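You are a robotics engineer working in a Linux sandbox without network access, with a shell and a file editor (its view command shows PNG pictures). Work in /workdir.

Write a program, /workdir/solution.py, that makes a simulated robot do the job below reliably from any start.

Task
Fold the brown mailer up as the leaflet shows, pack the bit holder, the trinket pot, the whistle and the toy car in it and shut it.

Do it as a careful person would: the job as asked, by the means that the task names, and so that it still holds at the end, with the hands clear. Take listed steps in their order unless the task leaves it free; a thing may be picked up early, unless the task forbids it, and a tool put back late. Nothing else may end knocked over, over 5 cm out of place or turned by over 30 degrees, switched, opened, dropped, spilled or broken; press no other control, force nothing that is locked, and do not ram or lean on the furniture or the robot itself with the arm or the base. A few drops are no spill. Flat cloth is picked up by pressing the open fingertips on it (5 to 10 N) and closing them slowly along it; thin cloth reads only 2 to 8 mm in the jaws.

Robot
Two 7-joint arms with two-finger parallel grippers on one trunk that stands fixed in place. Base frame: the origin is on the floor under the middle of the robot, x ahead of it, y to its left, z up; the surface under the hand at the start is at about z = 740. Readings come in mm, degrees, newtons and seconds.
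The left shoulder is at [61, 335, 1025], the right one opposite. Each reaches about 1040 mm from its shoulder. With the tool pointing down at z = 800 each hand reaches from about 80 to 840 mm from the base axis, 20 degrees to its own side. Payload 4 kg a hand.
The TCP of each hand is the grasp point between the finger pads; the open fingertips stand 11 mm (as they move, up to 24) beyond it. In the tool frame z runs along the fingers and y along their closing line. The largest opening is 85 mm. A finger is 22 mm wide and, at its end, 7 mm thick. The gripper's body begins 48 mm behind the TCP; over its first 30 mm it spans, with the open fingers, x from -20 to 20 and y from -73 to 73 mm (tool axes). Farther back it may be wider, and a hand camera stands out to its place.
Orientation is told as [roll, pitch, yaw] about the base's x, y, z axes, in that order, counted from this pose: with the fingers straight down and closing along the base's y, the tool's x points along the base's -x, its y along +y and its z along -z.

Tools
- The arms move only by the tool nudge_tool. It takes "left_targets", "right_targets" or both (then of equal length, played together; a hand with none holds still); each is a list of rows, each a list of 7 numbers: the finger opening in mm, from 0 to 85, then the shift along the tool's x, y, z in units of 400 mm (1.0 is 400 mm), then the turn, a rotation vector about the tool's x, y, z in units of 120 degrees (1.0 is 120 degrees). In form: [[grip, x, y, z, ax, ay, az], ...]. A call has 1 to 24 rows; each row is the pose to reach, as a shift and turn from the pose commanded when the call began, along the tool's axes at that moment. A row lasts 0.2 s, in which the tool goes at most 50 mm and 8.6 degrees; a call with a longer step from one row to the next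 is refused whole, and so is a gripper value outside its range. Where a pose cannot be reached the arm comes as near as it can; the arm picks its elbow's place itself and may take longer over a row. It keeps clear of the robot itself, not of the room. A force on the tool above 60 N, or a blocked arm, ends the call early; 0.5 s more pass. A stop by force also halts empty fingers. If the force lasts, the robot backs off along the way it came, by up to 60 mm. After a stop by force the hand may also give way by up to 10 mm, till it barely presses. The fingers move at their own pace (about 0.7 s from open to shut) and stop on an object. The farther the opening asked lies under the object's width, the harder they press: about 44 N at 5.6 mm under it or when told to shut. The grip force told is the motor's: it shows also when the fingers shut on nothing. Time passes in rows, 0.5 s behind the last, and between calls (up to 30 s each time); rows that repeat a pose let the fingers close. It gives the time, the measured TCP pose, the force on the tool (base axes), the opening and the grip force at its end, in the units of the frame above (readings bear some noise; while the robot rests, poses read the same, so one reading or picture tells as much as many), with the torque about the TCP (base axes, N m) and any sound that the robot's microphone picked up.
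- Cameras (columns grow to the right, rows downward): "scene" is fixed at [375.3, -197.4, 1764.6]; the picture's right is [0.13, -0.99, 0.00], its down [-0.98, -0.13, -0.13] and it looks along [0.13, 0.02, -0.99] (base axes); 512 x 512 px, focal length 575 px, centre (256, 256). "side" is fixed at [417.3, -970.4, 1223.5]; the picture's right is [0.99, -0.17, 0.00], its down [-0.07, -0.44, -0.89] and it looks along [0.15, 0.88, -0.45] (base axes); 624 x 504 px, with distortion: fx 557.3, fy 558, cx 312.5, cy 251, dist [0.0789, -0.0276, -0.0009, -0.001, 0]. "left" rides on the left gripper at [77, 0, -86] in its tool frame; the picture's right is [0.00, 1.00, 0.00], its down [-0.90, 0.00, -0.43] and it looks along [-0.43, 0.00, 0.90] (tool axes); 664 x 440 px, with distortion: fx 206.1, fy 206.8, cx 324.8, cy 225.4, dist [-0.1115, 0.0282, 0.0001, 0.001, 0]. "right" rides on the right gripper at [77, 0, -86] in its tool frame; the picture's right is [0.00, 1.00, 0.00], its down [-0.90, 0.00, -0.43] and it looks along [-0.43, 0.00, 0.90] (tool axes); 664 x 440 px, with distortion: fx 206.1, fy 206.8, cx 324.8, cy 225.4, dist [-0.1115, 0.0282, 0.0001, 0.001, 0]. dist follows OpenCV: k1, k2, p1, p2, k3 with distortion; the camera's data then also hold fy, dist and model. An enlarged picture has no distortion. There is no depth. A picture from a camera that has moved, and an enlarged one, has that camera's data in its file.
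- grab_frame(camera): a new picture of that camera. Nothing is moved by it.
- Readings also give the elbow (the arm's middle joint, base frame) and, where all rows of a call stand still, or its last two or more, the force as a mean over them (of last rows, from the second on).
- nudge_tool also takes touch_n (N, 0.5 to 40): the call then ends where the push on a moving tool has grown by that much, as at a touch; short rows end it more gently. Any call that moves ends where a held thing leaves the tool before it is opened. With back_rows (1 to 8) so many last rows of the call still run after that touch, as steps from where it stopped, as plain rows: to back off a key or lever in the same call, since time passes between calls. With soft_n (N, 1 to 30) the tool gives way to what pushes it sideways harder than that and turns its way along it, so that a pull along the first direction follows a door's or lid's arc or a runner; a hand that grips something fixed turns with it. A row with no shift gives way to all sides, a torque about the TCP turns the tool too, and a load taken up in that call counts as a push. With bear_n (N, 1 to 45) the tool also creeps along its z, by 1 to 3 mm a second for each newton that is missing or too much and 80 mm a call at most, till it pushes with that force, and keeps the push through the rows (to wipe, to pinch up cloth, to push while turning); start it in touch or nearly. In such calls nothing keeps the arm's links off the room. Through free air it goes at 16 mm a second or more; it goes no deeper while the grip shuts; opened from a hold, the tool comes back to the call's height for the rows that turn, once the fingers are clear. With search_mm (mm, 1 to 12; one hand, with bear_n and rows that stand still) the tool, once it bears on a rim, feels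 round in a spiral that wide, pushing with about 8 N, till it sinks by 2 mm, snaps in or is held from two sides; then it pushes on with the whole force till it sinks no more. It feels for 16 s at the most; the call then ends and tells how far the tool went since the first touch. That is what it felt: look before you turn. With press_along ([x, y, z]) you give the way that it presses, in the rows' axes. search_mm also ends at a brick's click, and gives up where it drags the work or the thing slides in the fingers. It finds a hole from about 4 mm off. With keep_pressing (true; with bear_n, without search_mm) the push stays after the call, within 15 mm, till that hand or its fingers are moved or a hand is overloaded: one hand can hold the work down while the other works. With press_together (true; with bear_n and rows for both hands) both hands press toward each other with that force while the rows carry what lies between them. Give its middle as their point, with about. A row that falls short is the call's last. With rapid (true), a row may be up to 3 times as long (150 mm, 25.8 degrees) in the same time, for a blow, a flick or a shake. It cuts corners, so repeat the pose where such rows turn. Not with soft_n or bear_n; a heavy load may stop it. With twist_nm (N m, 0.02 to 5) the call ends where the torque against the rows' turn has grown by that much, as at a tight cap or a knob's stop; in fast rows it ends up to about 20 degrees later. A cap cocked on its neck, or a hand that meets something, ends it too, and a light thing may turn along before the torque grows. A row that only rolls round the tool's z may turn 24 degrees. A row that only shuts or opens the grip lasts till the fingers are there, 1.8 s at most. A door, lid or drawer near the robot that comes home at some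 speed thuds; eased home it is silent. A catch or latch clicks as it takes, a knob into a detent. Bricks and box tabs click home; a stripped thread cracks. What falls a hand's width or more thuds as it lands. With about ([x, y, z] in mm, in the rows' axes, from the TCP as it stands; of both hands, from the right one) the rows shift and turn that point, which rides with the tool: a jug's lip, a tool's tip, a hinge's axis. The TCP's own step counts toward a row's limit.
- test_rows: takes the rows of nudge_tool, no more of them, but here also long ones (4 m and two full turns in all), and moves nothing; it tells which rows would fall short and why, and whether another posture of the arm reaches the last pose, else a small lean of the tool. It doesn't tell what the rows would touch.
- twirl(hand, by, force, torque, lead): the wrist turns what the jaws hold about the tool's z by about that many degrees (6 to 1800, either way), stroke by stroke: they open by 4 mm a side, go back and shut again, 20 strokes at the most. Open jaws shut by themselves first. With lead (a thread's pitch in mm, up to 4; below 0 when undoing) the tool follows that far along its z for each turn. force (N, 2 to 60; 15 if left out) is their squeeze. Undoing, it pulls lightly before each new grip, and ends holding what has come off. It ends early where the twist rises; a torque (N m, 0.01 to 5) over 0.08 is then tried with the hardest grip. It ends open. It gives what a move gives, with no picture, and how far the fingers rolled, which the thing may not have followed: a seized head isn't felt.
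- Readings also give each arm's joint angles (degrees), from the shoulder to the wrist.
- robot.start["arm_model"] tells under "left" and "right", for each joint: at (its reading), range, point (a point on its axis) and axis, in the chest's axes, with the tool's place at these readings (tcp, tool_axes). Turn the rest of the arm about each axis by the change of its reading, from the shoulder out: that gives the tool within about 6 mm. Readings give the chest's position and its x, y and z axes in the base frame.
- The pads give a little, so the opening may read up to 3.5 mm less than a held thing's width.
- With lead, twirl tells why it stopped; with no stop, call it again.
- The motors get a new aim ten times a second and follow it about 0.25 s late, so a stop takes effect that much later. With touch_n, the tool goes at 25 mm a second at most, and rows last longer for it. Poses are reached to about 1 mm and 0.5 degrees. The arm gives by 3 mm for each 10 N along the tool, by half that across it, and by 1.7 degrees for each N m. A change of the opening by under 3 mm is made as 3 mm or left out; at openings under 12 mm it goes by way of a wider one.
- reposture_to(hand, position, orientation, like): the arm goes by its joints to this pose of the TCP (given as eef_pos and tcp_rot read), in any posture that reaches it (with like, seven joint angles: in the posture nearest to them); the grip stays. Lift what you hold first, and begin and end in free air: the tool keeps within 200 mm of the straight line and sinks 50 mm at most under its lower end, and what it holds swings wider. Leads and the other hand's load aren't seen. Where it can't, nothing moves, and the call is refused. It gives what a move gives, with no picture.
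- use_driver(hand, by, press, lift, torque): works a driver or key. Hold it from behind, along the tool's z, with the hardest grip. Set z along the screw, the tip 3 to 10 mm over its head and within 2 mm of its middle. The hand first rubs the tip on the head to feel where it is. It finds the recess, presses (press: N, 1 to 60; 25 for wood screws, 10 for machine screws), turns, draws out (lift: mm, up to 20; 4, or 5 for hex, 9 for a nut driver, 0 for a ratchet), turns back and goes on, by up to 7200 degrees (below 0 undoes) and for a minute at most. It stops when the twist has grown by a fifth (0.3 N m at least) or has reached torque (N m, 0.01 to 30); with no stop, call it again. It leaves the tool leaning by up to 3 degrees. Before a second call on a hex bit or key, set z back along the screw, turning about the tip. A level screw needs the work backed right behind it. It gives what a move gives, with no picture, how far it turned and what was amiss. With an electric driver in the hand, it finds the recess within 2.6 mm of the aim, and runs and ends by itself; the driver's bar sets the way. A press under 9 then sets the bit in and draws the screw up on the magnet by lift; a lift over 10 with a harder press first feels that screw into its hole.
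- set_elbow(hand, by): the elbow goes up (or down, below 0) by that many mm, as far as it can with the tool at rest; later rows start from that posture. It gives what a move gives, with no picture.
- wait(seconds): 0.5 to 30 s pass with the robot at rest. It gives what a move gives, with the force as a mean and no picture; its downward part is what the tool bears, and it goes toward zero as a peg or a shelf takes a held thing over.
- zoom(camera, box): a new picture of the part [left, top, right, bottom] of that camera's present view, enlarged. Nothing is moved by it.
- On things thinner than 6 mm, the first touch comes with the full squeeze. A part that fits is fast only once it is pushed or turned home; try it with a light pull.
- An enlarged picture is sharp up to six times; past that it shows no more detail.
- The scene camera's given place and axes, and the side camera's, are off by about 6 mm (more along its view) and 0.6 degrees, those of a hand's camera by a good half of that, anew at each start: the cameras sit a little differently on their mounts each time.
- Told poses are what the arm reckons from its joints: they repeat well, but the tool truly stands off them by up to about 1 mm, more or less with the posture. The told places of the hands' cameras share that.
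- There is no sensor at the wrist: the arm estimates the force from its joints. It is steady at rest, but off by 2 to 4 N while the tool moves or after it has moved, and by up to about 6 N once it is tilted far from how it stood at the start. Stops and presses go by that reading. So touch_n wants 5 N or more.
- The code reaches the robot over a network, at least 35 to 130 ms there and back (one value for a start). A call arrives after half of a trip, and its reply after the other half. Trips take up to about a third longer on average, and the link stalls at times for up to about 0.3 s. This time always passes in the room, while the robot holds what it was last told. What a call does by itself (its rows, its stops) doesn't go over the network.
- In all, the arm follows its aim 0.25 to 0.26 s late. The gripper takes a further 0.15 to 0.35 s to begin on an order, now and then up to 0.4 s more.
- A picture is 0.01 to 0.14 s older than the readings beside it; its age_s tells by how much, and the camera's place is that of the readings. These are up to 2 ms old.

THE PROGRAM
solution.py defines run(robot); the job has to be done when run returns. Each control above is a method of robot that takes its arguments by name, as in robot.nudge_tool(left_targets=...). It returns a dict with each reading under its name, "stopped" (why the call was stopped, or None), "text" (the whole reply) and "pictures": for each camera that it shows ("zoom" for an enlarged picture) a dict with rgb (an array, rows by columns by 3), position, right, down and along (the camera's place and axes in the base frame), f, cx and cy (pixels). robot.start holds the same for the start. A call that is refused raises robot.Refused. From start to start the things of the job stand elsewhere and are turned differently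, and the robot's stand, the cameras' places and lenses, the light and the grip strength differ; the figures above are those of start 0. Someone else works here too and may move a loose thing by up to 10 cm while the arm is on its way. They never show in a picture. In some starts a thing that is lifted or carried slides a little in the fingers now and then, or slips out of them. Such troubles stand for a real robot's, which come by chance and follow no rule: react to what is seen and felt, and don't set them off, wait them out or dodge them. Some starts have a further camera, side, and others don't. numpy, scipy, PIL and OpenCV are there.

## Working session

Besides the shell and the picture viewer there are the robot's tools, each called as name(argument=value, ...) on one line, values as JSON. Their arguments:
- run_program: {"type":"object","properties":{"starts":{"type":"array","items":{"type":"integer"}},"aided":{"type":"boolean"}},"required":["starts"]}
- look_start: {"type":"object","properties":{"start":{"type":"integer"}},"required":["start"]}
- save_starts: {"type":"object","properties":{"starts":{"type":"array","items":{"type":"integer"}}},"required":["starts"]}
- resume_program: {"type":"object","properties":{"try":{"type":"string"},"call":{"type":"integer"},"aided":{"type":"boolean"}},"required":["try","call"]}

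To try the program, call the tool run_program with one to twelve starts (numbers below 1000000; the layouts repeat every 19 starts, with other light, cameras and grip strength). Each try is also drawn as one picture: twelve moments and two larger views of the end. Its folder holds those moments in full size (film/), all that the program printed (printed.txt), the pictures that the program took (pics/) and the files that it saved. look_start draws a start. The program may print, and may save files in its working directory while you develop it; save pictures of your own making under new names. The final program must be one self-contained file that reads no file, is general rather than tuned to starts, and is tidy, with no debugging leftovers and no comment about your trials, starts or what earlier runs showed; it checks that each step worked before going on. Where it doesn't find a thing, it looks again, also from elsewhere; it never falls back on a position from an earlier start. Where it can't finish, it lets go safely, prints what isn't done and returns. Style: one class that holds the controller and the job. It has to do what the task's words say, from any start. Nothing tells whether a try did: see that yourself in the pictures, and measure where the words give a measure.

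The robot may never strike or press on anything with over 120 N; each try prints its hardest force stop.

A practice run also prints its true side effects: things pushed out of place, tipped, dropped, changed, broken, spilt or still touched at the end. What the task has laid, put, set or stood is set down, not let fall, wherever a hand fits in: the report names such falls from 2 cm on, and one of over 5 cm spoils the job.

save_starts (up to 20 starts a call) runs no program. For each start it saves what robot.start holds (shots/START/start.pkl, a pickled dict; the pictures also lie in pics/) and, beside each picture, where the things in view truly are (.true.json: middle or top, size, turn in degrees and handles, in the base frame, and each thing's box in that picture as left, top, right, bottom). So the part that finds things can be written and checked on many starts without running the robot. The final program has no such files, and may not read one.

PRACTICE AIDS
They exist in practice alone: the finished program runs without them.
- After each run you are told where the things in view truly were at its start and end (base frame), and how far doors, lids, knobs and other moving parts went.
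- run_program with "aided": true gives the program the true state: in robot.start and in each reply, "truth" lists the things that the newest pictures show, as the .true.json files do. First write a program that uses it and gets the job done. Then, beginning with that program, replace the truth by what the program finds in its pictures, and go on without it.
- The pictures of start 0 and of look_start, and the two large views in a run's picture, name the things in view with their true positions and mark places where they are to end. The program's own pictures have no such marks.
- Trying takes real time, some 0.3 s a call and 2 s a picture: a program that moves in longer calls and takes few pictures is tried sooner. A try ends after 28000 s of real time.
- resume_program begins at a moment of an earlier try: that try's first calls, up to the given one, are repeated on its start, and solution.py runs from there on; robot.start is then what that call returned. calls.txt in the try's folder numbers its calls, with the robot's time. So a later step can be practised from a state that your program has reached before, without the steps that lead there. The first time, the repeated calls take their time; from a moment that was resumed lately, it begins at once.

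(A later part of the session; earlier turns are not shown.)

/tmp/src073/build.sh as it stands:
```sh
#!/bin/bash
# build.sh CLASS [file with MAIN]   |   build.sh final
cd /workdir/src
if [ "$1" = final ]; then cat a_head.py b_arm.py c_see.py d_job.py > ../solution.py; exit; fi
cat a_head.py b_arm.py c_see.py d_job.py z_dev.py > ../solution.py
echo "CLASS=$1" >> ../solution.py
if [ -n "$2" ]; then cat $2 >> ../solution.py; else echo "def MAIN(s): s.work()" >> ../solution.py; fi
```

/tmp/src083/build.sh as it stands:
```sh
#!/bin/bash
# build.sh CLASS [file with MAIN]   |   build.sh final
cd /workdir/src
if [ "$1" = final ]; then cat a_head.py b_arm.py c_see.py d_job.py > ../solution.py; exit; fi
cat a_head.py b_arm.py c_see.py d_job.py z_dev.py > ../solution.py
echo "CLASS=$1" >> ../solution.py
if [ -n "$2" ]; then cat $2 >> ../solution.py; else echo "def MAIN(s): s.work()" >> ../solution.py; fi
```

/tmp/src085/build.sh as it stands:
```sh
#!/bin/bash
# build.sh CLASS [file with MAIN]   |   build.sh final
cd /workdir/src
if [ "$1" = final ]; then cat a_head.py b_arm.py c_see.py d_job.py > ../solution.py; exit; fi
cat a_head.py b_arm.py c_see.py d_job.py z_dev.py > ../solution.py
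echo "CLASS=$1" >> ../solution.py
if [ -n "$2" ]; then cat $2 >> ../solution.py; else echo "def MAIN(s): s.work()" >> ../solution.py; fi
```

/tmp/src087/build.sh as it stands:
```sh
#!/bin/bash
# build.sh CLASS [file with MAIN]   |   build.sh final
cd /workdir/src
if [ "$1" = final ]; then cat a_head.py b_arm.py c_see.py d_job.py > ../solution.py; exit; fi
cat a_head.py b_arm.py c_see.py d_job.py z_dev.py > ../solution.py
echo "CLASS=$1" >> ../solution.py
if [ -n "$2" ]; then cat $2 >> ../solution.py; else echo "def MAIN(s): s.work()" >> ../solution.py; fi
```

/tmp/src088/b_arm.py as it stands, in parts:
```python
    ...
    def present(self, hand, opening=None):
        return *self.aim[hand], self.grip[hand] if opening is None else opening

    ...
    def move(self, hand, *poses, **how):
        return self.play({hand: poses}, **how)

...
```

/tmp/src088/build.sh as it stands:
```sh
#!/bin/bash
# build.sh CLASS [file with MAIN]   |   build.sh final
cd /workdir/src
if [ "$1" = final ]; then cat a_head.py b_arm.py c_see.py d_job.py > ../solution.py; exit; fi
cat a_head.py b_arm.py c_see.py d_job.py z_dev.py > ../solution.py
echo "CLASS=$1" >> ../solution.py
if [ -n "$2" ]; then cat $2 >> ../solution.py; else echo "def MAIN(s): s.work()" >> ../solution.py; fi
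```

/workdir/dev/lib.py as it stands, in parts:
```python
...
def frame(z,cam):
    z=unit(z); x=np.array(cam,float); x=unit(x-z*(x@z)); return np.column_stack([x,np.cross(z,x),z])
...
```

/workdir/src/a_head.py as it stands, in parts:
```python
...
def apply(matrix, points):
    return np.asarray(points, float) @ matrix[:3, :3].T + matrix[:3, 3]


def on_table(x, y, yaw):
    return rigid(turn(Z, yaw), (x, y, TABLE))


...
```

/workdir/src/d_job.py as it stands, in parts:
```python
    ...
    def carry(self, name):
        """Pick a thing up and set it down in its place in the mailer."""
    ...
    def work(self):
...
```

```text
truly, at the end (base frame, mm): brown mailer middle [520.0, -112.0, 741.0], turned -95.0 degrees; bit holder middle [523.0, -63.0, 752.0], turned -94.0 degrees; brown mailer inside top [524.0, -112.0, 743.0], turned -95.0 degrees; trinket pot middle [552.0, -116.0, 752.0], turned 143.0 degrees; whistle middle [496.0, -112.0, 751.0], turned 176.0 degrees; toy car middle [516.0, -164.0, 753.0], turned -94.0 degrees; brown mailer left wall top middle [528.0, -17.0, 800.0], turned to 82.2 degrees (shut 90.0, open 0.0); brown mailer right wall top middle [512.0, -207.0, 800.0], turned to 82.8 degrees (shut 90.0, open 0.0); brown mailer left outer wall middle [528.0, -14.0, 771.0], turned to 89.6 degrees (shut 90.0, open 0.0); brown mailer right outer wall middle [512.0, -210.0, 771.0], turned to 89.6 degrees (shut 90.0, open 0.0); brown mailer left inner wall middle [528.0, -21.0, 772.0], turned to 97.0 degrees (shut 90.0, open 0.0); brown mailer left lid wing middle [527.0, -26.0, 776.0], turned to 91.7 degrees (shut 90.0, open 0.0); brown mailer right front ear middle [478.0, -204.0, 770.0], turned to 89.5 degrees (shut 90.0, open 0.0);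 brown mailer left front ear middle [494.0, -14.0, 770.0], turned to 89.5 degrees (shut 90.0, open 0.0); brown mailer right lid wing middle [513.0, -198.0, 776.0], turned to 90.0 degrees (shut 90.0, open 0.0); brown mailer right inner wall middle [512.0, -203.0, 772.0], turned to 96.4 degrees (shut 90.0, open 0.0)
truly, parts that move: brown mailer back wall turns from 90 (shut) to 0 (open) degrees: -0 at the start, -0 to 140.6 on the way, 91.2 at the end; brown mailer lid turns from 90 (shut) to 0 (open) degrees: -0 at the start, -67.6 to 91.1 on the way, 91 at the end; brown mailer left back ear turns from 90 (shut) to 0 (open) degrees: 0 at the start, -12.2 to 129.4 on the way, 89.6 at the end; brown mailer left lid wing turns from 90 (shut) to 0 (open) degrees: 0 at the start, 0 to 158.1 on the way, 91.7 at the end; brown mailer left outer wall turns from 90 (shut) to 0 (open) degrees: 0 at the start, 0 to 98.4 on the way, 89.6 at the end; brown mailer left wall top turns from 90 (shut) to 0 (open) degrees: 0 at the start, 0 to 98 on the way, 82.2 at the end; brown mailer right back ear turns from 90 (shut) to 0 (open) degrees: 0 at the start, -12.2 to 131.4 on the way, 89.5 at the end; brown mailer tuck flap turns from 90 (shut) to 0 (open) degrees: -0 at the start, -0 to 123.5 on the way, 88.5 at the end
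A move was cut short: the whistle is not in the jaws
The mailer is folded, packed and shut.

start 201: the program ran to its end; ended at 838 s after 530 calls; force stops 0; side effects: none; picture: runs/088_start201/film.png
truly, at the start (base frame, mm): brown mailer middle [428.0, -128.0, 741.0], turned -88.0 degrees; bit holder middle [482.0, 169.0, 753.0], turned -90.0 degrees; brown mailer inside top [432.0, -128.0, 743.0], turned -88.0 degrees; trinket pot middle [580.0, 148.0, 753.0], turned -83.0 degrees; whistle middle [531.0, 188.0, 752.0], turned -98.0 degrees; toy car middle [641.0, 170.0, 754.0], turned -87.0 degrees; brown mailer back wall middle [518.0, -124.0, 741.0], turned to -0.0 degrees (shut 90.0, open 0.0); brown mailer front wall middle [338.0, -132.0, 741.0], turned to 0.0 degrees (shut 90.0, open 0.0); brown mailer right outer wall middle [433.0, -255.0, 741.0], turned to 0.0 degrees (shut 90.0, open 0.0); brown mailer right back ear middle [522.0, -246.0, 741.0], turned to 0.0 degrees (shut 90.0, open 0.0); brown mailer left outer wall middle [422.0, 0.0, 741.0], turned to 0.0 degrees (shut 90.0, open 0.0); brown mailer right wall top middle [435.0, -287.0, 741.0], turned to 0.0 degrees (shut 90.0, open 0.0); brown mailer right front ear middle [344.0, -254.0, 741.0], turned to 0.0 degrees (shut 90.0, open 0.0); brown mailer left back ear middle [512.0, -2.0, 741.0], turned to 0.0 degrees (shut 90.0, open 0.0); brown mailer left inner wall middle [419.0, 64.0, 741.0], turned to 0.0 degrees (shut 90.0, open 0.0); order tray middle [556.0, 170.0, 746.0], turned -93.0 degrees
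truly, at the end (base frame, mm): brown mailer middle [517.0, -111.0, 741.0], turned -91.0 degrees; bit holder middle [517.0, -62.0, 752.0], turned -91.0 degrees; brown mailer inside top [521.0, -111.0, 743.0], turned -91.0 degrees; trinket pot middle [548.0, -112.0, 752.0], turned 148.0 degrees; whistle middle [491.0, -106.0, 751.0], turned -161.0 degrees; toy car middle [515.0, -162.0, 753.0], turned -91.0 degrees; brown mailer left wall top middle [518.0, -16.0, 800.0], turned to 83.1 degrees (shut 90.0, open 0.0); brown mailer right wall top middle [515.0, -206.0, 800.0], turned to 83.9 degrees (shut 90.0, open 0.0); brown mailer left outer wall middle [518.0, -13.0, 771.0], turned to 89.6 degrees (shut 90.0, open 0.0); brown mailer right outer wall middle [515.0, -210.0, 771.0], turned to 89.6 degrees (shut 90.0, open 0.0); brown mailer left lid wing middle [518.0, -24.0, 776.0], turned to 90.8 degrees (shut 90.0, open 0.0); brown mailer left inner wall middle [518.0, -20.0, 772.0], turned to 96.2 degrees (shut 90.0, open 0.0); brown mailer left front ear middle [483.0, -15.0, 770.0], turned to 89.5 degrees (shut 90.0, open 0.0); brown mailer right lid wing middle [515.0, -198.0, 776.0], turned to 90.5 degrees (shut 90.0, open 0.0); brown mailer right inner wall middle [516.0, -202.0, 772.0], turned to 95.3 degrees (shut 90.0, open 0.0); brown mailer right front ear middle [481.0, -206.0, 770.0], turned to 89.5 degrees (shut 90.0, open 0.0)
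truly, parts that move: brown mailer back wall turns from 90 (shut) to 0 (open) degrees: -0 at the start, -0 to 139.3 on the way, 91.2 at the end; brown mailer front wall turns from 90 (shut) to 0 (open) degrees: 0 at the start, 0 to 133 on the way, 89.2 at the end; brown mailer right outer wall turns from 90 (shut) to 0 (open) degrees: 0 at the start, 0 to 96.7 on the way, 89.6 at the end; brown mailer right back ear turns from 90 (shut) to 0 (open) degrees: 0 at the start, -9.4 to 128.2 on the way, 89.5 at the end; brown mailer left outer wall turns from 90 (shut) to 0 (open) degrees: 0 at the start, 0 to 101.7 on the way, 89.6 at the end; brown mailer right wall top turns from 90 (shut) to 0 (open) degrees: 0 at the start, 0 to 98.1 on the way, 83.9 at the end; brown mailer right front ear turns from 90 (shut) to 0 (open) degrees: 0 at the start, 0 to 130.8 on the way, 89.5 at the end; brown mailer left back ear turns from 90 (shut) to 0 (open) degrees: 0 at the start, -9.4 to 129.3 on the way, 89.6 at the end
A move was cut short: the whistle is not in the jaws
The mailer is folded, packed and shut.

start 202: the program ran to its end; ended at 849 s after 517 calls; force stops 0; side effects: none; picture: runs/088_start202/film.png
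truly, at the start (base frame, mm): brown mailer middle [413.0, -160.0, 741.0], turned -68.0 degrees; bit holder middle [385.0, 165.0, 753.0], turned -90.0 degrees; brown mailer inside top [416.0, -159.0, 743.0], turned -68.0 degrees; trinket pot middle [483.0, 144.0, 753.0], turned -83.0 degrees; whistle middle [434.0, 184.0, 752.0], turned -98.0 degrees; toy car middle [544.0, 166.0, 754.0], turned -87.0 degrees; brown mailer right back ear middle [542.0, -239.0, 741.0], turned to 0.0 degrees (shut 90.0, open 0.0); brown mailer back wall middle [496.0, -125.0, 741.0], turned to -0.0 degrees (shut 90.0, open 0.0); brown mailer right outer wall middle [461.0, -278.0, 741.0], turned to 0.0 degrees (shut 90.0, open 0.0); brown mailer right wall top middle [474.0, -308.0, 741.0], turned to 0.0 degrees (shut 90.0, open 0.0); brown mailer right lid wing middle [621.0, -191.0, 741.0], turned to 0.0 degrees (shut 90.0, open 0.0); brown mailer lid middle [578.0, -92.0, 741.0], turned to -0.0 degrees (shut 90.0, open 0.0); brown mailer right inner wall middle [486.0, -337.0, 741.0], turned to 0.0 degrees (shut 90.0, open 0.0); brown mailer right front ear middle [377.0, -307.0, 741.0], turned to -0.0 degrees (shut 90.0, open 0.0); brown mailer front wall middle [329.0, -195.0, 741.0], turned to 0.0 degrees (shut 90.0, open 0.0); brown mailer left back ear middle [448.0, -13.0, 741.0], turned to 0.0 degrees (shut 90.0, open 0.0)
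truly, at the end (base frame, mm): brown mailer middle [493.0, -112.0, 741.0], turned -92.0 degrees; bit holder middle [494.0, -64.0, 752.0], turned -92.0 degrees; brown mailer inside top [497.0, -112.0, 743.0], turned -92.0 degrees; trinket pot middle [524.0, -112.0, 752.0], turned 146.0 degrees; whistle middle [467.0, -110.0, 751.0], turned 180.0 degrees; toy car middle [489.0, -165.0, 753.0], turned -92.0 degrees; brown mailer right wall top middle [489.0, -207.0, 800.0], turned to 83.9 degrees (shut 90.0, open 0.0); brown mailer left wall top middle [497.0, -17.0, 800.0], turned to 82.6 degrees (shut 90.0, open 0.0); brown mailer right outer wall middle [489.0, -210.0, 771.0], turned to 89.6 degrees (shut 90.0, open 0.0); brown mailer left outer wall middle [497.0, -14.0, 771.0], turned to 89.6 degrees (shut 90.0, open 0.0); brown mailer right lid wing middle [490.0, -199.0, 776.0], turned to 90.1 degrees (shut 90.0, open 0.0); brown mailer right front ear middle [455.0, -206.0, 770.0], turned to 89.5 degrees (shut 90.0, open 0.0); brown mailer right inner wall middle [490.0, -203.0, 772.0], turned to 95.3 degrees (shut 90.0, open 0.0); brown mailer left lid wing middle [497.0, -25.0, 776.0], turned to 90.4 degrees (shut 90.0, open 0.0); brown mailer left inner wall middle [497.0, -21.0, 772.0], turned to 96.7 degrees (shut 90.0, open 0.0); brown mailer left front ear middle [463.0, -16.0, 770.0], turned to 89.5 degrees (shut 90.0, open 0.0)
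truly, parts that move: brown mailer right back ear turns from 90 (shut) to 0 (open) degrees: 0 at the start, -12.6 to 131.3 on the way, 89.5 at the end; brown mailer back wall turns from 90 (shut) to 0 (open) degrees: -0 at the start, -0 to 140.8 on the way, 91.1 at the end; brown mailer right outer wall turns from 90 (shut) to 0 (open) degrees: 0 at the start, 0 to 96.8 on the way, 89.6 at the end; brown mailer right wall top turns from 90 (shut) to 0 (open) degrees: 0 at the start, 0 to 98.1 on the way, 83.9 at the end; brown mailer right lid wing turns from 90 (shut) to 0 (open) degrees: 0 at the start, -10.6 to 156.3 on the way, 90.1 at the end; brown mailer lid turns from 90 (shut) to 0 (open) degrees: -0 at the start, -68.3 to 91.1 on the way, 91.1 at the end; brown mailer right inner wall turns from 90 (shut) to 0 (open) degrees: 0 at the start, 0 to 108.9 on the way, 95.3 at the end; brown mailer right front ear turns from 90 (shut) to 0 (open) degrees: -0 at the start, -0 to 130.5 on the way, 89.5 at the end
The mailer is folded, packed and shut.

start 204: the program ran to its end; ended at 862 s after 534 calls; force stops 0; side effects: none; picture: runs/088_start204/film.png
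truly, at the start (base frame, mm): brown mailer middle [455.0, -142.0, 741.0], turned -161.0 degrees; bit holder middle [440.0, 197.0, 753.0], turned -102.0 degrees; brown mailer inside top [456.0, -146.0, 743.0], turned -161.0 degrees; trinket pot middle [531.0, 157.0, 753.0], turned -95.0 degrees; whistle middle [492.0, 205.0, 752.0], turned -110.0 degrees; toy car middle [596.0, 165.0, 754.0], turned -99.0 degrees; brown mailer left outer wall middle [576.0, -101.0, 741.0], turned to 0.0 degrees (shut 90.0, open 0.0); brown mailer left wall top middle [606.0, -90.0, 741.0], turned to 0.0 degrees (shut 90.0, open 0.0); brown mailer left back ear middle [600.0, -187.0, 741.0], turned to 0.0 degrees (shut 90.0, open 0.0); brown mailer back wall middle [484.0, -228.0, 741.0], turned to -0.0 degrees (shut 90.0, open 0.0); brown mailer left front ear middle [542.0, -18.0, 741.0], turned to -0.0 degrees (shut 90.0, open 0.0); brown mailer left inner wall middle [637.0, -80.0, 741.0], turned to 0.0 degrees (shut 90.0, open 0.0); brown mailer front wall middle [426.0, -57.0, 741.0], turned to 0.0 degrees (shut 90.0, open 0.0); order tray middle [513.0, 182.0, 746.0], turned -105.0 degrees; brown mailer left lid wing middle [616.0, -278.0, 741.0], turned to 0.0 degrees (shut 90.0, open 0.0); brown mailer lid middle [513.0, -312.0, 741.0], turned to 0.0 degrees (shut 90.0, open 0.0)
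truly, at the end (base frame, mm): brown mailer middle [511.0, -113.0, 741.0], turned -95.0 degrees; bit holder middle [515.0, -63.0, 752.0], turned -95.0 degrees; brown mailer inside top [515.0, -114.0, 743.0], turned -95.0 degrees; trinket pot middle [543.0, -115.0, 752.0], turned 143.0 degrees; whistle middle [487.0, -106.0, 751.0], turned -163.0 degrees; toy car middle [506.0, -163.0, 753.0], turned -95.0 degrees; brown mailer right wall top middle [503.0, -208.0, 800.0], turned to 82.9 degrees (shut 90.0, open 0.0); brown mailer left wall top middle [520.0, -19.0, 800.0], turned to 81.5 degrees (shut 90.0, open 0.0); brown mailer right outer wall middle [502.0, -211.0, 771.0], turned to 89.6 degrees (shut 90.0, open 0.0); brown mailer left outer wall middle [520.0, -15.0, 771.0], turned to 89.6 degrees (shut 90.0, open 0.0); brown mailer right lid wing middle [503.0, -200.0, 776.0], turned to 89.5 degrees (shut 90.0, open 0.0); brown mailer left lid wing middle [519.0, -26.0, 776.0], turned to 89.3 degrees (shut 90.0, open 0.0); brown mailer right inner wall middle [503.0, -204.0, 772.0], turned to 96.4 degrees (shut 90.0, open 0.0); brown mailer right front ear middle [468.0, -205.0, 770.0], turned to 89.5 degrees (shut 90.0, open 0.0); brown mailer left inner wall middle [520.0, -22.0, 772.0], turned to 97.7 degrees (shut 90.0, open 0.0); brown mailer left front ear middle [486.0, -15.0, 770.0], turned to 89.5 degrees (shut 90.0, open 0.0)
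truly, parts that move: brown mailer left outer wall turns from 90 (shut) to 0 (open) degrees: 0 at the start, 0 to 99.4 on the way, 89.6 at the end; brown mailer left wall top turns from 90 (shut) to 0 (open) degrees: 0 at the start, 0 to 93.6 on the way, 81.5 at the end; brown mailer left back ear turns from 90 (shut) to 0 (open) degrees: 0 at the start, -6.1 to 129.6 on the way, 89.6 at the end; brown mailer back wall turns from 90 (shut) to 0 (open) degrees: -0 at the start, -0 to 137.6 on the way, 91.1 at the end; brown mailer left front ear turns from 90 (shut) to 0 (open) degrees: -0 at the start, -0 to 130.1 on the way, 89.5 at the end; brown mailer left inner wall turns from 90 (shut) to 0 (open) degrees: 0 at the start, 0 to 110.2 on the way, 97.7 at the end; brown mailer front wall turns from 90 (shut) to 0 (open) degrees: 0 at the start, 0 to 133.1 on the way, 89.3 at the end; brown mailer left lid wing turns from 90 (shut) to 0 (open) degrees: 0 at the start, -0.3 to 155.1 on the way, 89.3 at the end
The mailer is folded, packed and shut.

start 205: the program ran to its end; ended at 853 s after 513 calls; force stops 0; side effects: none; picture: runs/088_start205/film.png
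truly, at the start (base frame, mm): brown mailer middle [423.0, -276.0, 741.0], turned -71.0 degrees; bit holder middle [432.0, 106.0, 753.0], turned -85.0 degrees; brown mailer inside top [427.0, -275.0, 743.0], turned -71.0 degrees; trinket pot middle [531.0, 94.0, 753.0], turned -78.0 degrees; whistle middle [479.0, 129.0, 752.0], turned -93.0 degrees; toy car middle [590.0, 120.0, 754.0], turned -82.0 degrees; order tray middle [505.0, 113.0, 746.0], turned -88.0 degrees; brown mailer back wall middle [508.0, -246.0, 741.0], turned to -0.0 degrees (shut 90.0, open 0.0); brown mailer lid middle [592.0, -216.0, 741.0], turned to -0.0 degrees (shut 90.0, open 0.0); brown mailer left back ear middle [466.0, -131.0, 741.0], turned to 0.0 degrees (shut 90.0, open 0.0); brown mailer right back ear middle [548.0, -362.0, 741.0], turned to 0.0 degrees (shut 90.0, open 0.0); brown mailer left outer wall middle [380.0, -156.0, 741.0], turned to 0.0 degrees (shut 90.0, open 0.0); brown mailer right outer wall middle [465.0, -396.0, 741.0], turned to 0.0 degrees (shut 90.0, open 0.0); brown mailer front wall middle [338.0, -306.0, 741.0], turned to 0.0 degrees (shut 90.0, open 0.0); brown mailer left lid wing middle [557.0, -114.0, 741.0], turned to 0.0 degrees (shut 90.0, open 0.0); brown mailer right lid wing middle [629.0, -318.0, 741.0], turned to 0.0 degrees (shut 90.0, open 0.0)
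truly, at the end (base frame, mm): brown mailer middle [501.0, -135.0, 741.0], turned -93.0 degrees; bit holder middle [502.0, -87.0, 752.0], turned -93.0 degrees; brown mailer inside top [505.0, -135.0, 743.0], turned -93.0 degrees; trinket pot middle [532.0, -138.0, 752.0], turned 146.0 degrees; whistle middle [477.0, -133.0, 751.0], turned 179.0 degrees; toy car middle [498.0, -185.0, 753.0], turned -93.0 degrees; brown mailer left wall top middle [506.0, -40.0, 800.0], turned to 83.4 degrees (shut 90.0, open 0.0); brown mailer right wall top middle [496.0, -230.0, 800.0], turned to 83.9 degrees (shut 90.0, open 0.0); order tray middle [506.0, 113.0, 746.0], turned -88.0 degrees; brown mailer left outer wall middle [506.0, -36.0, 771.0], turned to 89.6 degrees (shut 90.0, open 0.0); brown mailer right outer wall middle [496.0, -233.0, 771.0], turned to 89.6 degrees (shut 90.0, open 0.0); brown mailer left lid wing middle [505.0, -47.0, 776.0], turned to 89.0 degrees (shut 90.0, open 0.0); brown mailer right lid wing middle [496.0, -222.0, 776.0], turned to 89.3 degrees (shut 90.0, open 0.0); brown mailer left inner wall middle [506.0, -43.0, 772.0], turned to 95.8 degrees (shut 90.0, open 0.0); brown mailer right front ear middle [461.0, -228.0, 770.0], turned to 89.5 degrees (shut 90.0, open 0.0); brown mailer left front ear middle [471.0, -38.0, 770.0], turned to 89.5 degrees (shut 90.0, open 0.0)
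truly, parts that move: brown mailer back wall turns from 90 (shut) to 0 (open) degrees: -0 at the start, -0 to 140.6 on the way, 91.2 at the end; brown mailer lid turns from 90 (shut) to 0 (open) degrees: -0 at the start, -68.4 to 91 on the way, 91 at the end; brown mailer left back ear turns from 90 (shut) to 0 (open) degrees: 0 at the start, -12.1 to 129.3 on the way, 89.6 at the end; brown mailer right back ear turns from 90 (shut) to 0 (open) degrees: 0 at the start, -12.1 to 130 on the way, 89.5 at the end; brown mailer left outer wall turns from 90 (shut) to 0 (open) degrees: 0 at the start, 0 to 99.5 on the way, 89.6 at the end; brown mailer right outer wall turns from 90 (shut) to 0 (open) degrees: 0 at the start, 0 to 96 on the way, 89.6 at the end; brown mailer front wall turns from 90 (shut) to 0 (open) degrees: 0 at the start, 0 to 133.2 on the way, 89.2 at the end; brown mailer left lid wing turns from 90 (shut) to 0 (open) degrees: 0 at the start, -0.5 to 155.1 on the way, 89 at the end
The mailer is folded, packed and shut.

start 206: the program ran to its end; ended at 881 s after 525 calls; force stops 0; side effects: none; picture: runs/088_start206/film.png
truly, at the start (base frame, mm): brown mailer middle [479.0, -220.0, 741.0], turned -66.0 degrees; bit holder middle [480.0, 158.0, 753.0], turned -86.0 degrees; brown mailer inside top [483.0, -219.0, 743.0], turned -66.0 degrees; trinket pot middle [579.0, 145.0, 753.0], turned -79.0 degrees; whistle middle [528.0, 180.0, 752.0], turned -94.0 degrees; toy car middle [639.0, 171.0, 754.0], turned -83.0 degrees; order tray middle [554.0, 164.0, 746.0], turned -89.0 degrees; brown mailer front wall middle [397.0, -258.0, 741.0], turned to 0.0 degrees (shut 90.0, open 0.0); brown mailer right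 outer wall middle [532.0, -336.0, 741.0], turned to 0.0 degrees (shut 90.0, open 0.0); brown mailer back wall middle [562.0, -183.0, 741.0], turned to -0.0 degrees (shut 90.0, open 0.0); brown mailer right front ear middle [448.0, -369.0, 741.0], turned to -0.0 degrees (shut 90.0, open 0.0); brown mailer right wall top middle [545.0, -366.0, 741.0], turned to 0.0 degrees (shut 90.0, open 0.0); brown mailer right back ear middle [611.0, -295.0, 741.0], turned to 0.0 degrees (shut 90.0, open 0.0); brown mailer right inner wall middle [558.0, -395.0, 741.0], turned to 0.0 degrees (shut 90.0, open 0.0); brown mailer left outer wall middle [426.0, -104.0, 741.0], turned to 0.0 degrees (shut 90.0, open 0.0); brown mailer left front ear middle [347.0, -146.0, 741.0], turned to -0.0 degrees (shut 90.0, open 0.0)
truly, at the end (base frame, mm): brown mailer middle [519.0, -110.0, 741.0], turned -93.0 degrees; bit holder middle [520.0, -61.0, 752.0], turned -93.0 degrees; brown mailer inside top [523.0, -110.0, 743.0], turned -93.0 degrees; trinket pot middle [551.0, -113.0, 752.0], turned 143.0 degrees; whistle middle [494.0, -108.0, 751.0], turned 179.0 degrees; toy car middle [514.0, -159.0, 753.0], turned -94.0 degrees; brown mailer right wall top middle [513.0, -205.0, 800.0], turned to 82.6 degrees (shut 90.0, open 0.0); brown mailer left wall top middle [524.0, -15.0, 800.0], turned to 83.2 degrees (shut 90.0, open 0.0); brown mailer right outer wall middle [513.0, -208.0, 771.0], turned to 89.6 degrees (shut 90.0, open 0.0); brown mailer left outer wall middle [524.0, -11.0, 771.0], turned to 89.6 degrees (shut 90.0, open 0.0); brown mailer left lid wing middle [524.0, -22.0, 776.0], turned to 89.0 degrees (shut 90.0, open 0.0); brown mailer right lid wing middle [514.0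, -196.0, 776.0], turned to 90.9 degrees (shut 90.0, open 0.0); brown mailer right inner wall middle [514.0, -201.0, 772.0], turned to 96.7 degrees (shut 90.0, open 0.0); brown mailer right front ear middle [479.0, -203.0, 770.0], turned to 89.5 degrees (shut 90.0, open 0.0); brown mailer left inner wall middle [524.0, -18.0, 772.0], turned to 96.0 degrees (shut 90.0, open 0.0); brown mailer left front ear middle [490.0, -13.0, 770.0], turned to 89.5 degrees (shut 90.0, open 0.0)
truly, parts that move: brown mailer front wall turns from 90 (shut) to 0 (open) degrees: 0 at the start, 0 to 133.8 on the way, 89.1 at the end; brown mailer right outer wall turns from 90 (shut) to 0 (open) degrees: 0 at the start, 0 to 96.3 on the way, 89.6 at the end; brown mailer back wall turns from 90 (shut) to 0 (open) degrees: -0 at the start, -0 to 140.6 on the way, 91.3 at the end; brown mailer right front ear turns from 90 (shut) to 0 (open) degrees: -0 at the start, -0 to 130.1 on the way, 89.5 at the end; brown mailer right wall top turns from 90 (shut) to 0 (open) degrees: 0 at the start, -0.1 to 98.2 on the way, 82.6 at the end; brown mailer right back ear turns from 90 (shut) to 0 (open) degrees: 0 at the start, -12.2 to 129.8 on the way, 89.5 at the end; brown mailer right inner wall turns from 90 (shut) to 0 (open) degrees: 0 at the start, 0 to 110 on the way, 96.7 at the end; brown mailer left outer wall turns from 90 (shut) to 0 (open) degrees: 0 at the start, 0 to 99.1 on the way, 89.6 at the end
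The mailer is folded, packed and shut.
```

```bash
cd /workdir; ls runs/088_start190 runs/088_start190/film; ls runs/088_start190/pics | tail -5; python - <<'E'
from PIL import Image, ImageDraw
import glob
rs=sorted(glob.glob('runs/088_*'))
W,H=400,266
m=Image.new('RGB',(W*4,H*3))
for i,r in enumerate(rs):
    ps=sorted(glob.glob(r+'/pics/*.png'))
    im=Image.open(ps[-1]).convert('RGB').resize((W,H)); ImageDraw.Draw(im).text((4,4),r[-8:],fill='yellow')
    m.paste(im,(i%4*W,i//4*H))
m.save('pics/end088.png')
E
```

```text
runs/088_start190:
calls.txt
film
film.png
pics
printed.txt
solution.py

runs/088_start190/film:
00_0s.png
01_50s.png
02_77s.png
03_113s.png
04_165s.png
05_233s.png
06_290s.png
07_402s.png
08_552s.png
09_727s.png
10_807s.png
11_904s.png
602_zoom.png
603_zoom.json
603_zoom.png
604_zoom.json
604_zoom.png
```

View /workdir/pics/end088.png

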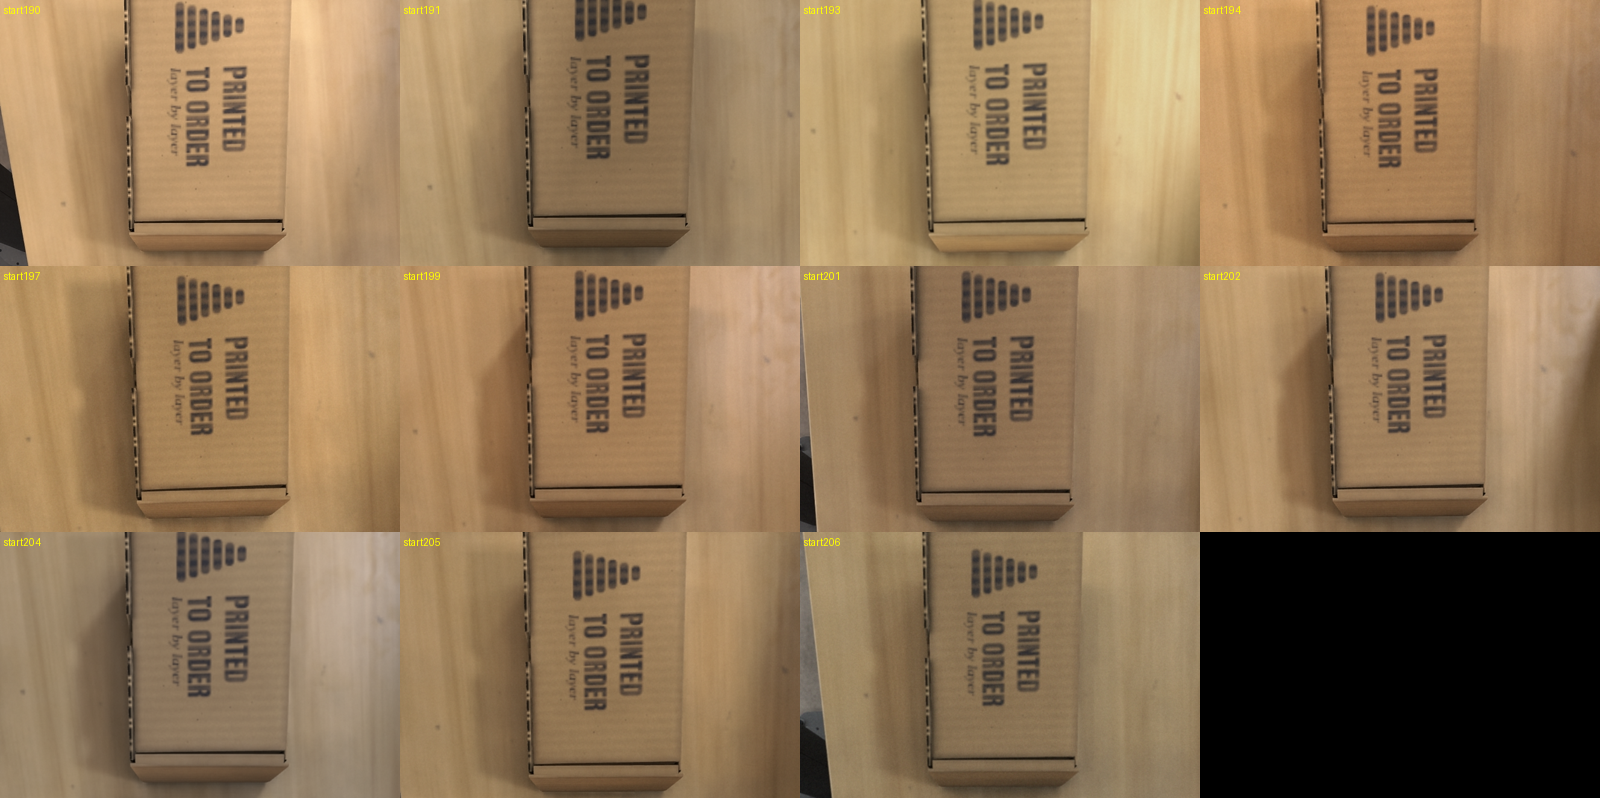

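```bash
cd /workdir; tail -130 runs/088_start201/calls.txt | cut -c1-110 | awk '{print}' | sed -n 1,12p; ls runs/088_start201/pics | grep png | tail -50 | tr '\n' ' '
```

```text
401 657.4 s nudge_tool
402 658.9 s nudge_tool
403 661.2 s nudge_tool
404 662.8 s reposture_to
405 663.9 s nudge_tool
406 664.0 s zoom
407 664.1 s zoom
408 668.5 s nudge_tool
409 668.5 s zoom
410 668.7 s zoom
411 670.9 s nudge_tool
412 671.0 s zoom
387_zoom.png 390_zoom.png 391_zoom.png 397_zoom.png 398_zoom.png 407_zoom.png 408_zoom.png 410_zoom.png 411_zoom.png 417_zoom.png 418_zoom.png 427_zoom.png 428_zoom.png 430_zoom.png 431_zoom.png 437_zoom.png 438_zoom.png 452_zoom.png 453_zoom.png 456_zoom.png 457_zoom.png 459_zoom.png 461_zoom.png 475_zoom.png 476_zoom.png 478_zoom.png 480_zoom.png 495_zoom.png 496_zoom.png 498_zoom.png 500_zoom.png 509_zoom.png 510_zoom.png 512_zoom.png 515_zoom.png 517_zoom.png 531_zoom.png 532_zoom.png 534_zoom.png 536_zoom.png 551_zoom.png 552_zoom.png 555_zoom.png 556_zoom.png 561_zoom.png 562_zoom.png 578_zoom.png 579_zoom.png 580_zoom.png 581_zoom.png 
```

```bash
cd /workdir; python - <<'E'
from PIL import Image, ImageDraw
r='runs/088_start201/pics/'
ns=[480,498,500,512,515,517]
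W,H=442,294
m=Image.new('RGB',(W*3,H*2))
for i,n in enumerate(ns):
    im=Image.open(f'{r}{n}_zoom.png').convert('RGB').resize((W,H)); ImageDraw.Draw(im).text((4,4),str(n),fill='yellow')
    m.paste(im,(i%3*W,i//3*H))
m.save('pics/m.png')
E
```

```text
(no output)
```

View /workdir/pics/m.png

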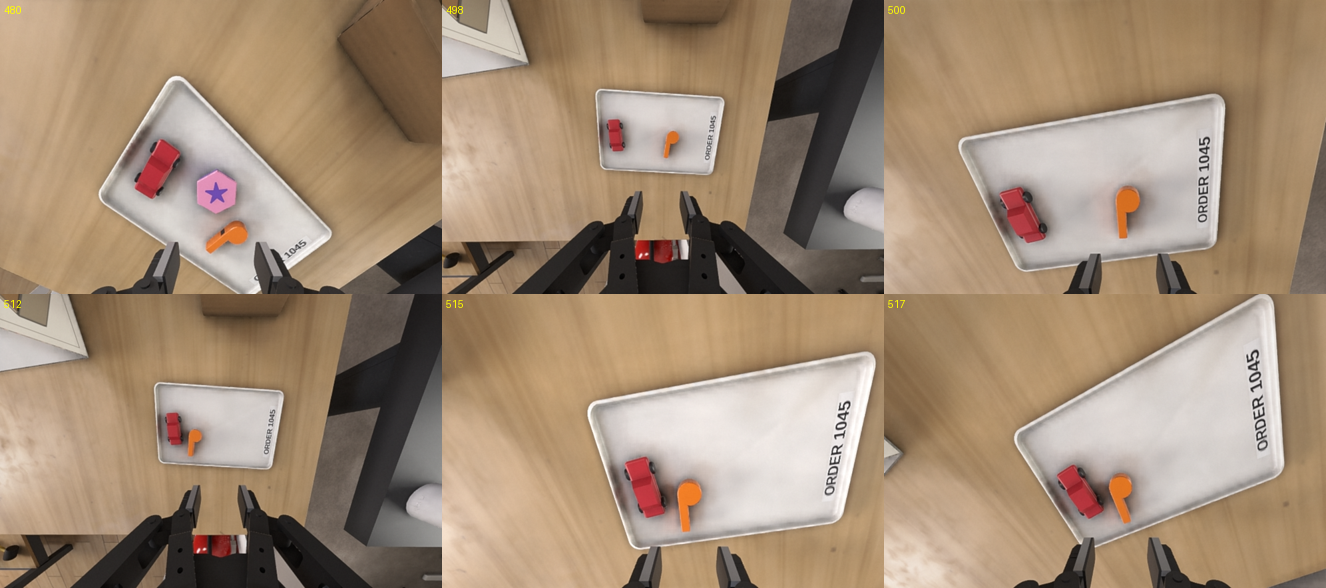

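```bash
cd /workdir; cat dev/mk.py; grep -n '^==' runs/087_start94/log.txt | tail -3; grep -A6 '== packing' runs/087_start94/log.txt | cut -c1-170; grep -B3 '== packing' runs/087_start94/log.txt | cut -c1-170
```

```text
"""mk.py RUN LOOK 'body' : build Dev with the state saved at that look and this MAIN body"""
import sys,pickle,os,textwrap
d=pickle.load(open(f'/workdir/runs/{sys.argv[1]}/look{int(sys.argv[2]):03d}.pkl','rb'))['state']; d.pop('lens')
open('/tmp/main.py','w').write('def MAIN(s):\n    s.restore(%r)\n'%d+textwrap.indent(textwrap.dedent(sys.argv[3]).strip(),'    ')+'\n')
os.system('/workdir/src/build.sh Dev /tmp/main.py')
338:== folding the tuck flap call 377
360:== packing the four things call 401
449:== shutting the lid call 479
== packing the four things call 401
  look 58 q [0.64] [515.9, -123.8, -93.2] err [0.8, -0.1, -0.2] {} 0.7s
  things 58 {}
  things 58 {}
  packed {}
[404] 701 aim_at L(-371.5,14.5,150.5|0,-0,-2|42)  # [38, 43, 61, 90, -48, 75, 123] [-26, 27, -17, 99, -14, 57, 106] [296, 156, 1327]
  things 59 {'BH': (1548, [477.0, 169.0], [-0.0, -1.0]), 'TP': (1572, [576.0, 153.0], [0.0, -2.0]), 'whistle': (607, [524.0, 178.0], [1.0, -8.0]), 'TC': (1288, [636.0, 17
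[398] 695 folding R(209.1,49.8,220.0|0,-1,0|0)  # [51, 40, 57, 92, -55, 74, 114] [-37, 38, -21, 80, -25, 75, 114] [239, 120, 1343]
  look 57 q [0.69] [514.2, -123.5, -92.8] err [0.6, -1.8, 0.2] {lid=-29, tuck=56/56, front=88, back=88} 2.0s
[401] 699 retire R(200.2,-15.1,165.5|0,2,-0|0)  # [51, 40, 57, 92, -55, 74, 114] [-26, 27, -17, 99, -14, 57, 106] [239, 120, 1343]
== packing the four things call 401
```

```bash
cd /workdir; cat > dev/drop.txt <<'E'
plan = PLAN
go = s.go_over; carry = s.carry; now = []
def carry2(name):
    now[:] = [name]; carry(name)
def go2(frame, opening):
    if s.carrying and plan.get(now[0]):
        x, y = plan[now[0]].pop(0)
        f = frame.copy(); f[:3, 3] = apply(on_table(*s.place), (x, y, 0)); go(f, 0)
        s.move('left', s.present('left', 60), dwell=2); s.move('left', s.present('left', 0), dwell=2)
        raise RuntimeError('test drop of ' + now[0])
    go(frame, opening)
s.carry = carry2; s.go_over = go2
s.skip = 'packing'; s.work()
E
python dev/mk.py 087_start94 57 "$(sed 's/PLAN/{"bit holder": [(-140,-20)], "trinket pot": [(-100,-10)], "whistle": [(-55,25)], "toy car": [(-220,-20)]}/' dev/drop.txt)"
```

```text
(no output)
```

resume_program(try="087_start94", call=401, aided=true)

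```text
start 94: the program ran to its end; ended at 1089 s after 285 calls; force stops 0; side effects: order whistle was dropped, not set down; whistle was let fall 6 cm into its place; picture: runs/089_start94/film.png
truly, at the start (base frame, mm): brown mailer middle [466.0, -143.0, 741.0], turned -84.0 degrees; bit holder middle [477.0, 171.0, 753.0], turned -88.0 degrees; brown mailer inside top [470.0, -143.0, 743.0], turned -84.0 degrees; trinket pot middle [576.0, 155.0, 753.0], turned -81.0 degrees; whistle middle [526.0, 192.0, 752.0], turned -96.0 degrees; toy car middle [636.0, 179.0, 754.0], turned -85.0 degrees; order tray middle [551.0, 175.0, 746.0], turned -91.0 degrees; brown mailer front wall middle [376.0, -153.0, 741.0], turned to 0.0 degrees (shut 90.0, open 0.0); brown mailer left outer wall middle [452.0, -17.0, 741.0], turned to 0.0 degrees (shut 90.0, open 0.0); brown mailer back wall middle [556.0, -134.0, 741.0], turned to -0.0 degrees (shut 90.0, open 0.0); brown mailer left front ear middle [364.0, -32.0, 741.0], turned to -0.0 degrees (shut 90.0, open 0.0); brown mailer left wall top middle [448.0, 15.0, 741.0], turned to 0.0 degrees (shut 90.0, open 0.0); brown mailer left back ear middle [541.0, -12.0, 741.0], turned to 0.0 degrees (shut 90.0, open 0.0); brown mailer left inner wall middle [445.0, 47.0, 741.0], turned to 0.0 degrees (shut 90.0, open 0.0); brown mailer right outer wall middle [479.0, -270.0, 741.0], turned to 0.0 degrees (shut 90.0, open 0.0); brown mailer right front ear middle [390.0, -275.0, 741.0], turned to -0.0 degrees (shut 90.0, open 0.0)
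truly, at the end (base frame, mm): brown mailer middle [537.0, -185.0, 741.0], turned -114.0 degrees; bit holder middle [555.0, -136.0, 752.0], turned -112.0 degrees; brown mailer inside top [541.0, -187.0, 743.0], turned -114.0 degrees; trinket pot middle [495.0, 18.0, 760.0], turned 173.0 degrees; whistle middle [587.0, -170.0, 751.0], turned -160.0 degrees; toy car middle [516.0, -230.0, 753.0], turned 66.0 degrees; brown mailer left wall top middle [576.0, -98.0, 800.0], turned to 83.4 degrees (shut 90.0, open 0.0); brown mailer left lid wing middle [650.0, -140.0, 860.0], turned to 91.1 degrees (shut 90.0, open 0.0); brown mailer right wall top middle [499.0, -272.0, 800.0], turned to 83.1 degrees (shut 90.0, open 0.0); brown mailer right lid wing middle [580.0, -299.0, 860.0], turned to 90.0 degrees (shut 90.0, open 0.0); brown mailer left outer wall middle [577.0, -95.0, 771.0], turned to 89.6 degrees (shut 90.0, open 0.0); brown mailer right outer wall middle [498.0, -275.0, 771.0], turned to 89.6 degrees (shut 90.0, open 0.0); brown mailer left front ear middle [544.0, -84.0, 769.0], turned to 89.5 degrees (shut 90.0, open 0.0); brown mailer left inner wall middle [574.0, -102.0, 772.0], turned to 95.8 degrees (shut 90.0, open 0.0); brown mailer right front ear middle [468.0, -258.0, 769.0], turned to 89.5 degrees (shut 90.0, open 0.0); brown mailer right inner wall middle [501.0, -269.0, 772.0], turned to 96.1 degrees (shut 90.0, open 0.0)
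truly, parts that move: brown mailer front wall turns from 90 (shut) to 0 (open) degrees: 0 at the start, 0 to 132.8 on the way, 89.5 at the end; brown mailer left outer wall turns from 90 (shut) to 0 (open) degrees: 0 at the start, 0 to 101.8 on the way, 89.6 at the end; brown mailer back wall turns from 90 (shut) to 0 (open) degrees: -0 at the start, -0 to 136.9 on the way, 89.1 at the end; brown mailer left front ear turns from 90 (shut) to 0 (open) degrees: -0 at the start, -0 to 131.2 on the way, 89.5 at the end; brown mailer left wall top turns from 90 (shut) to 0 (open) degrees: 0 at the start, 0 to 97.3 on the way, 83.4 at the end; brown mailer left back ear turns from 90 (shut) to 0 (open) degrees: 0 at the start, -4.6 to 129 on the way, 89.5 at the end; brown mailer left inner wall turns from 90 (shut) to 0 (open) degrees: 0 at the start, 0 to 101.1 on the way, 95.8 at the end; brown mailer right outer wall turns from 90 (shut) to 0 (open) degrees: 0 at the start, 0 to 97.3 on the way, 89.6 at the end
A move was cut short: test drop of bit holder
  (call 15 )
A move was cut short: test drop of trinket pot
  (call 53 )
A move was cut short: the fingers do not get down round the trinket pot
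  (call 68 )
A move was cut short: test drop of whistle
  (call 86 )
A move was cut short: the fingers do not get down round the whistle
  (call 103 )
Trouble in packing the four things: a pose is out of reach
  (call 105 )
A move was cut short: the trinket pot is not in the jaws
  (call 128 )
A move was cut short: the trinket pot is not in the jaws
  (call 147 )
A move was cut short: test drop of toy car
  (call 166 )
A move was cut short: stopped in row 3 (left hand): the held thing left the tool; the commanded pose is now the measured one
  (call 181 )
FAILED packing the four things calls 111 185
A move was cut short: the trinket pot is not in the jaws
  (call 200 )
A move was cut short: the trinket pot is not in the jaws
  (call 219 )
Trouble in packing the four things: a pose is out of reach
  (call 243 )
A move was cut short: the trinket pot is not in the jaws
  (call 262 )
A move was cut short: the trinket pot is not in the jaws
  (call 277 )
FAILED packing the four things calls 247 283
Not done: packing the four things; shutting the lid
elbow 13 at 58 calls 283
```

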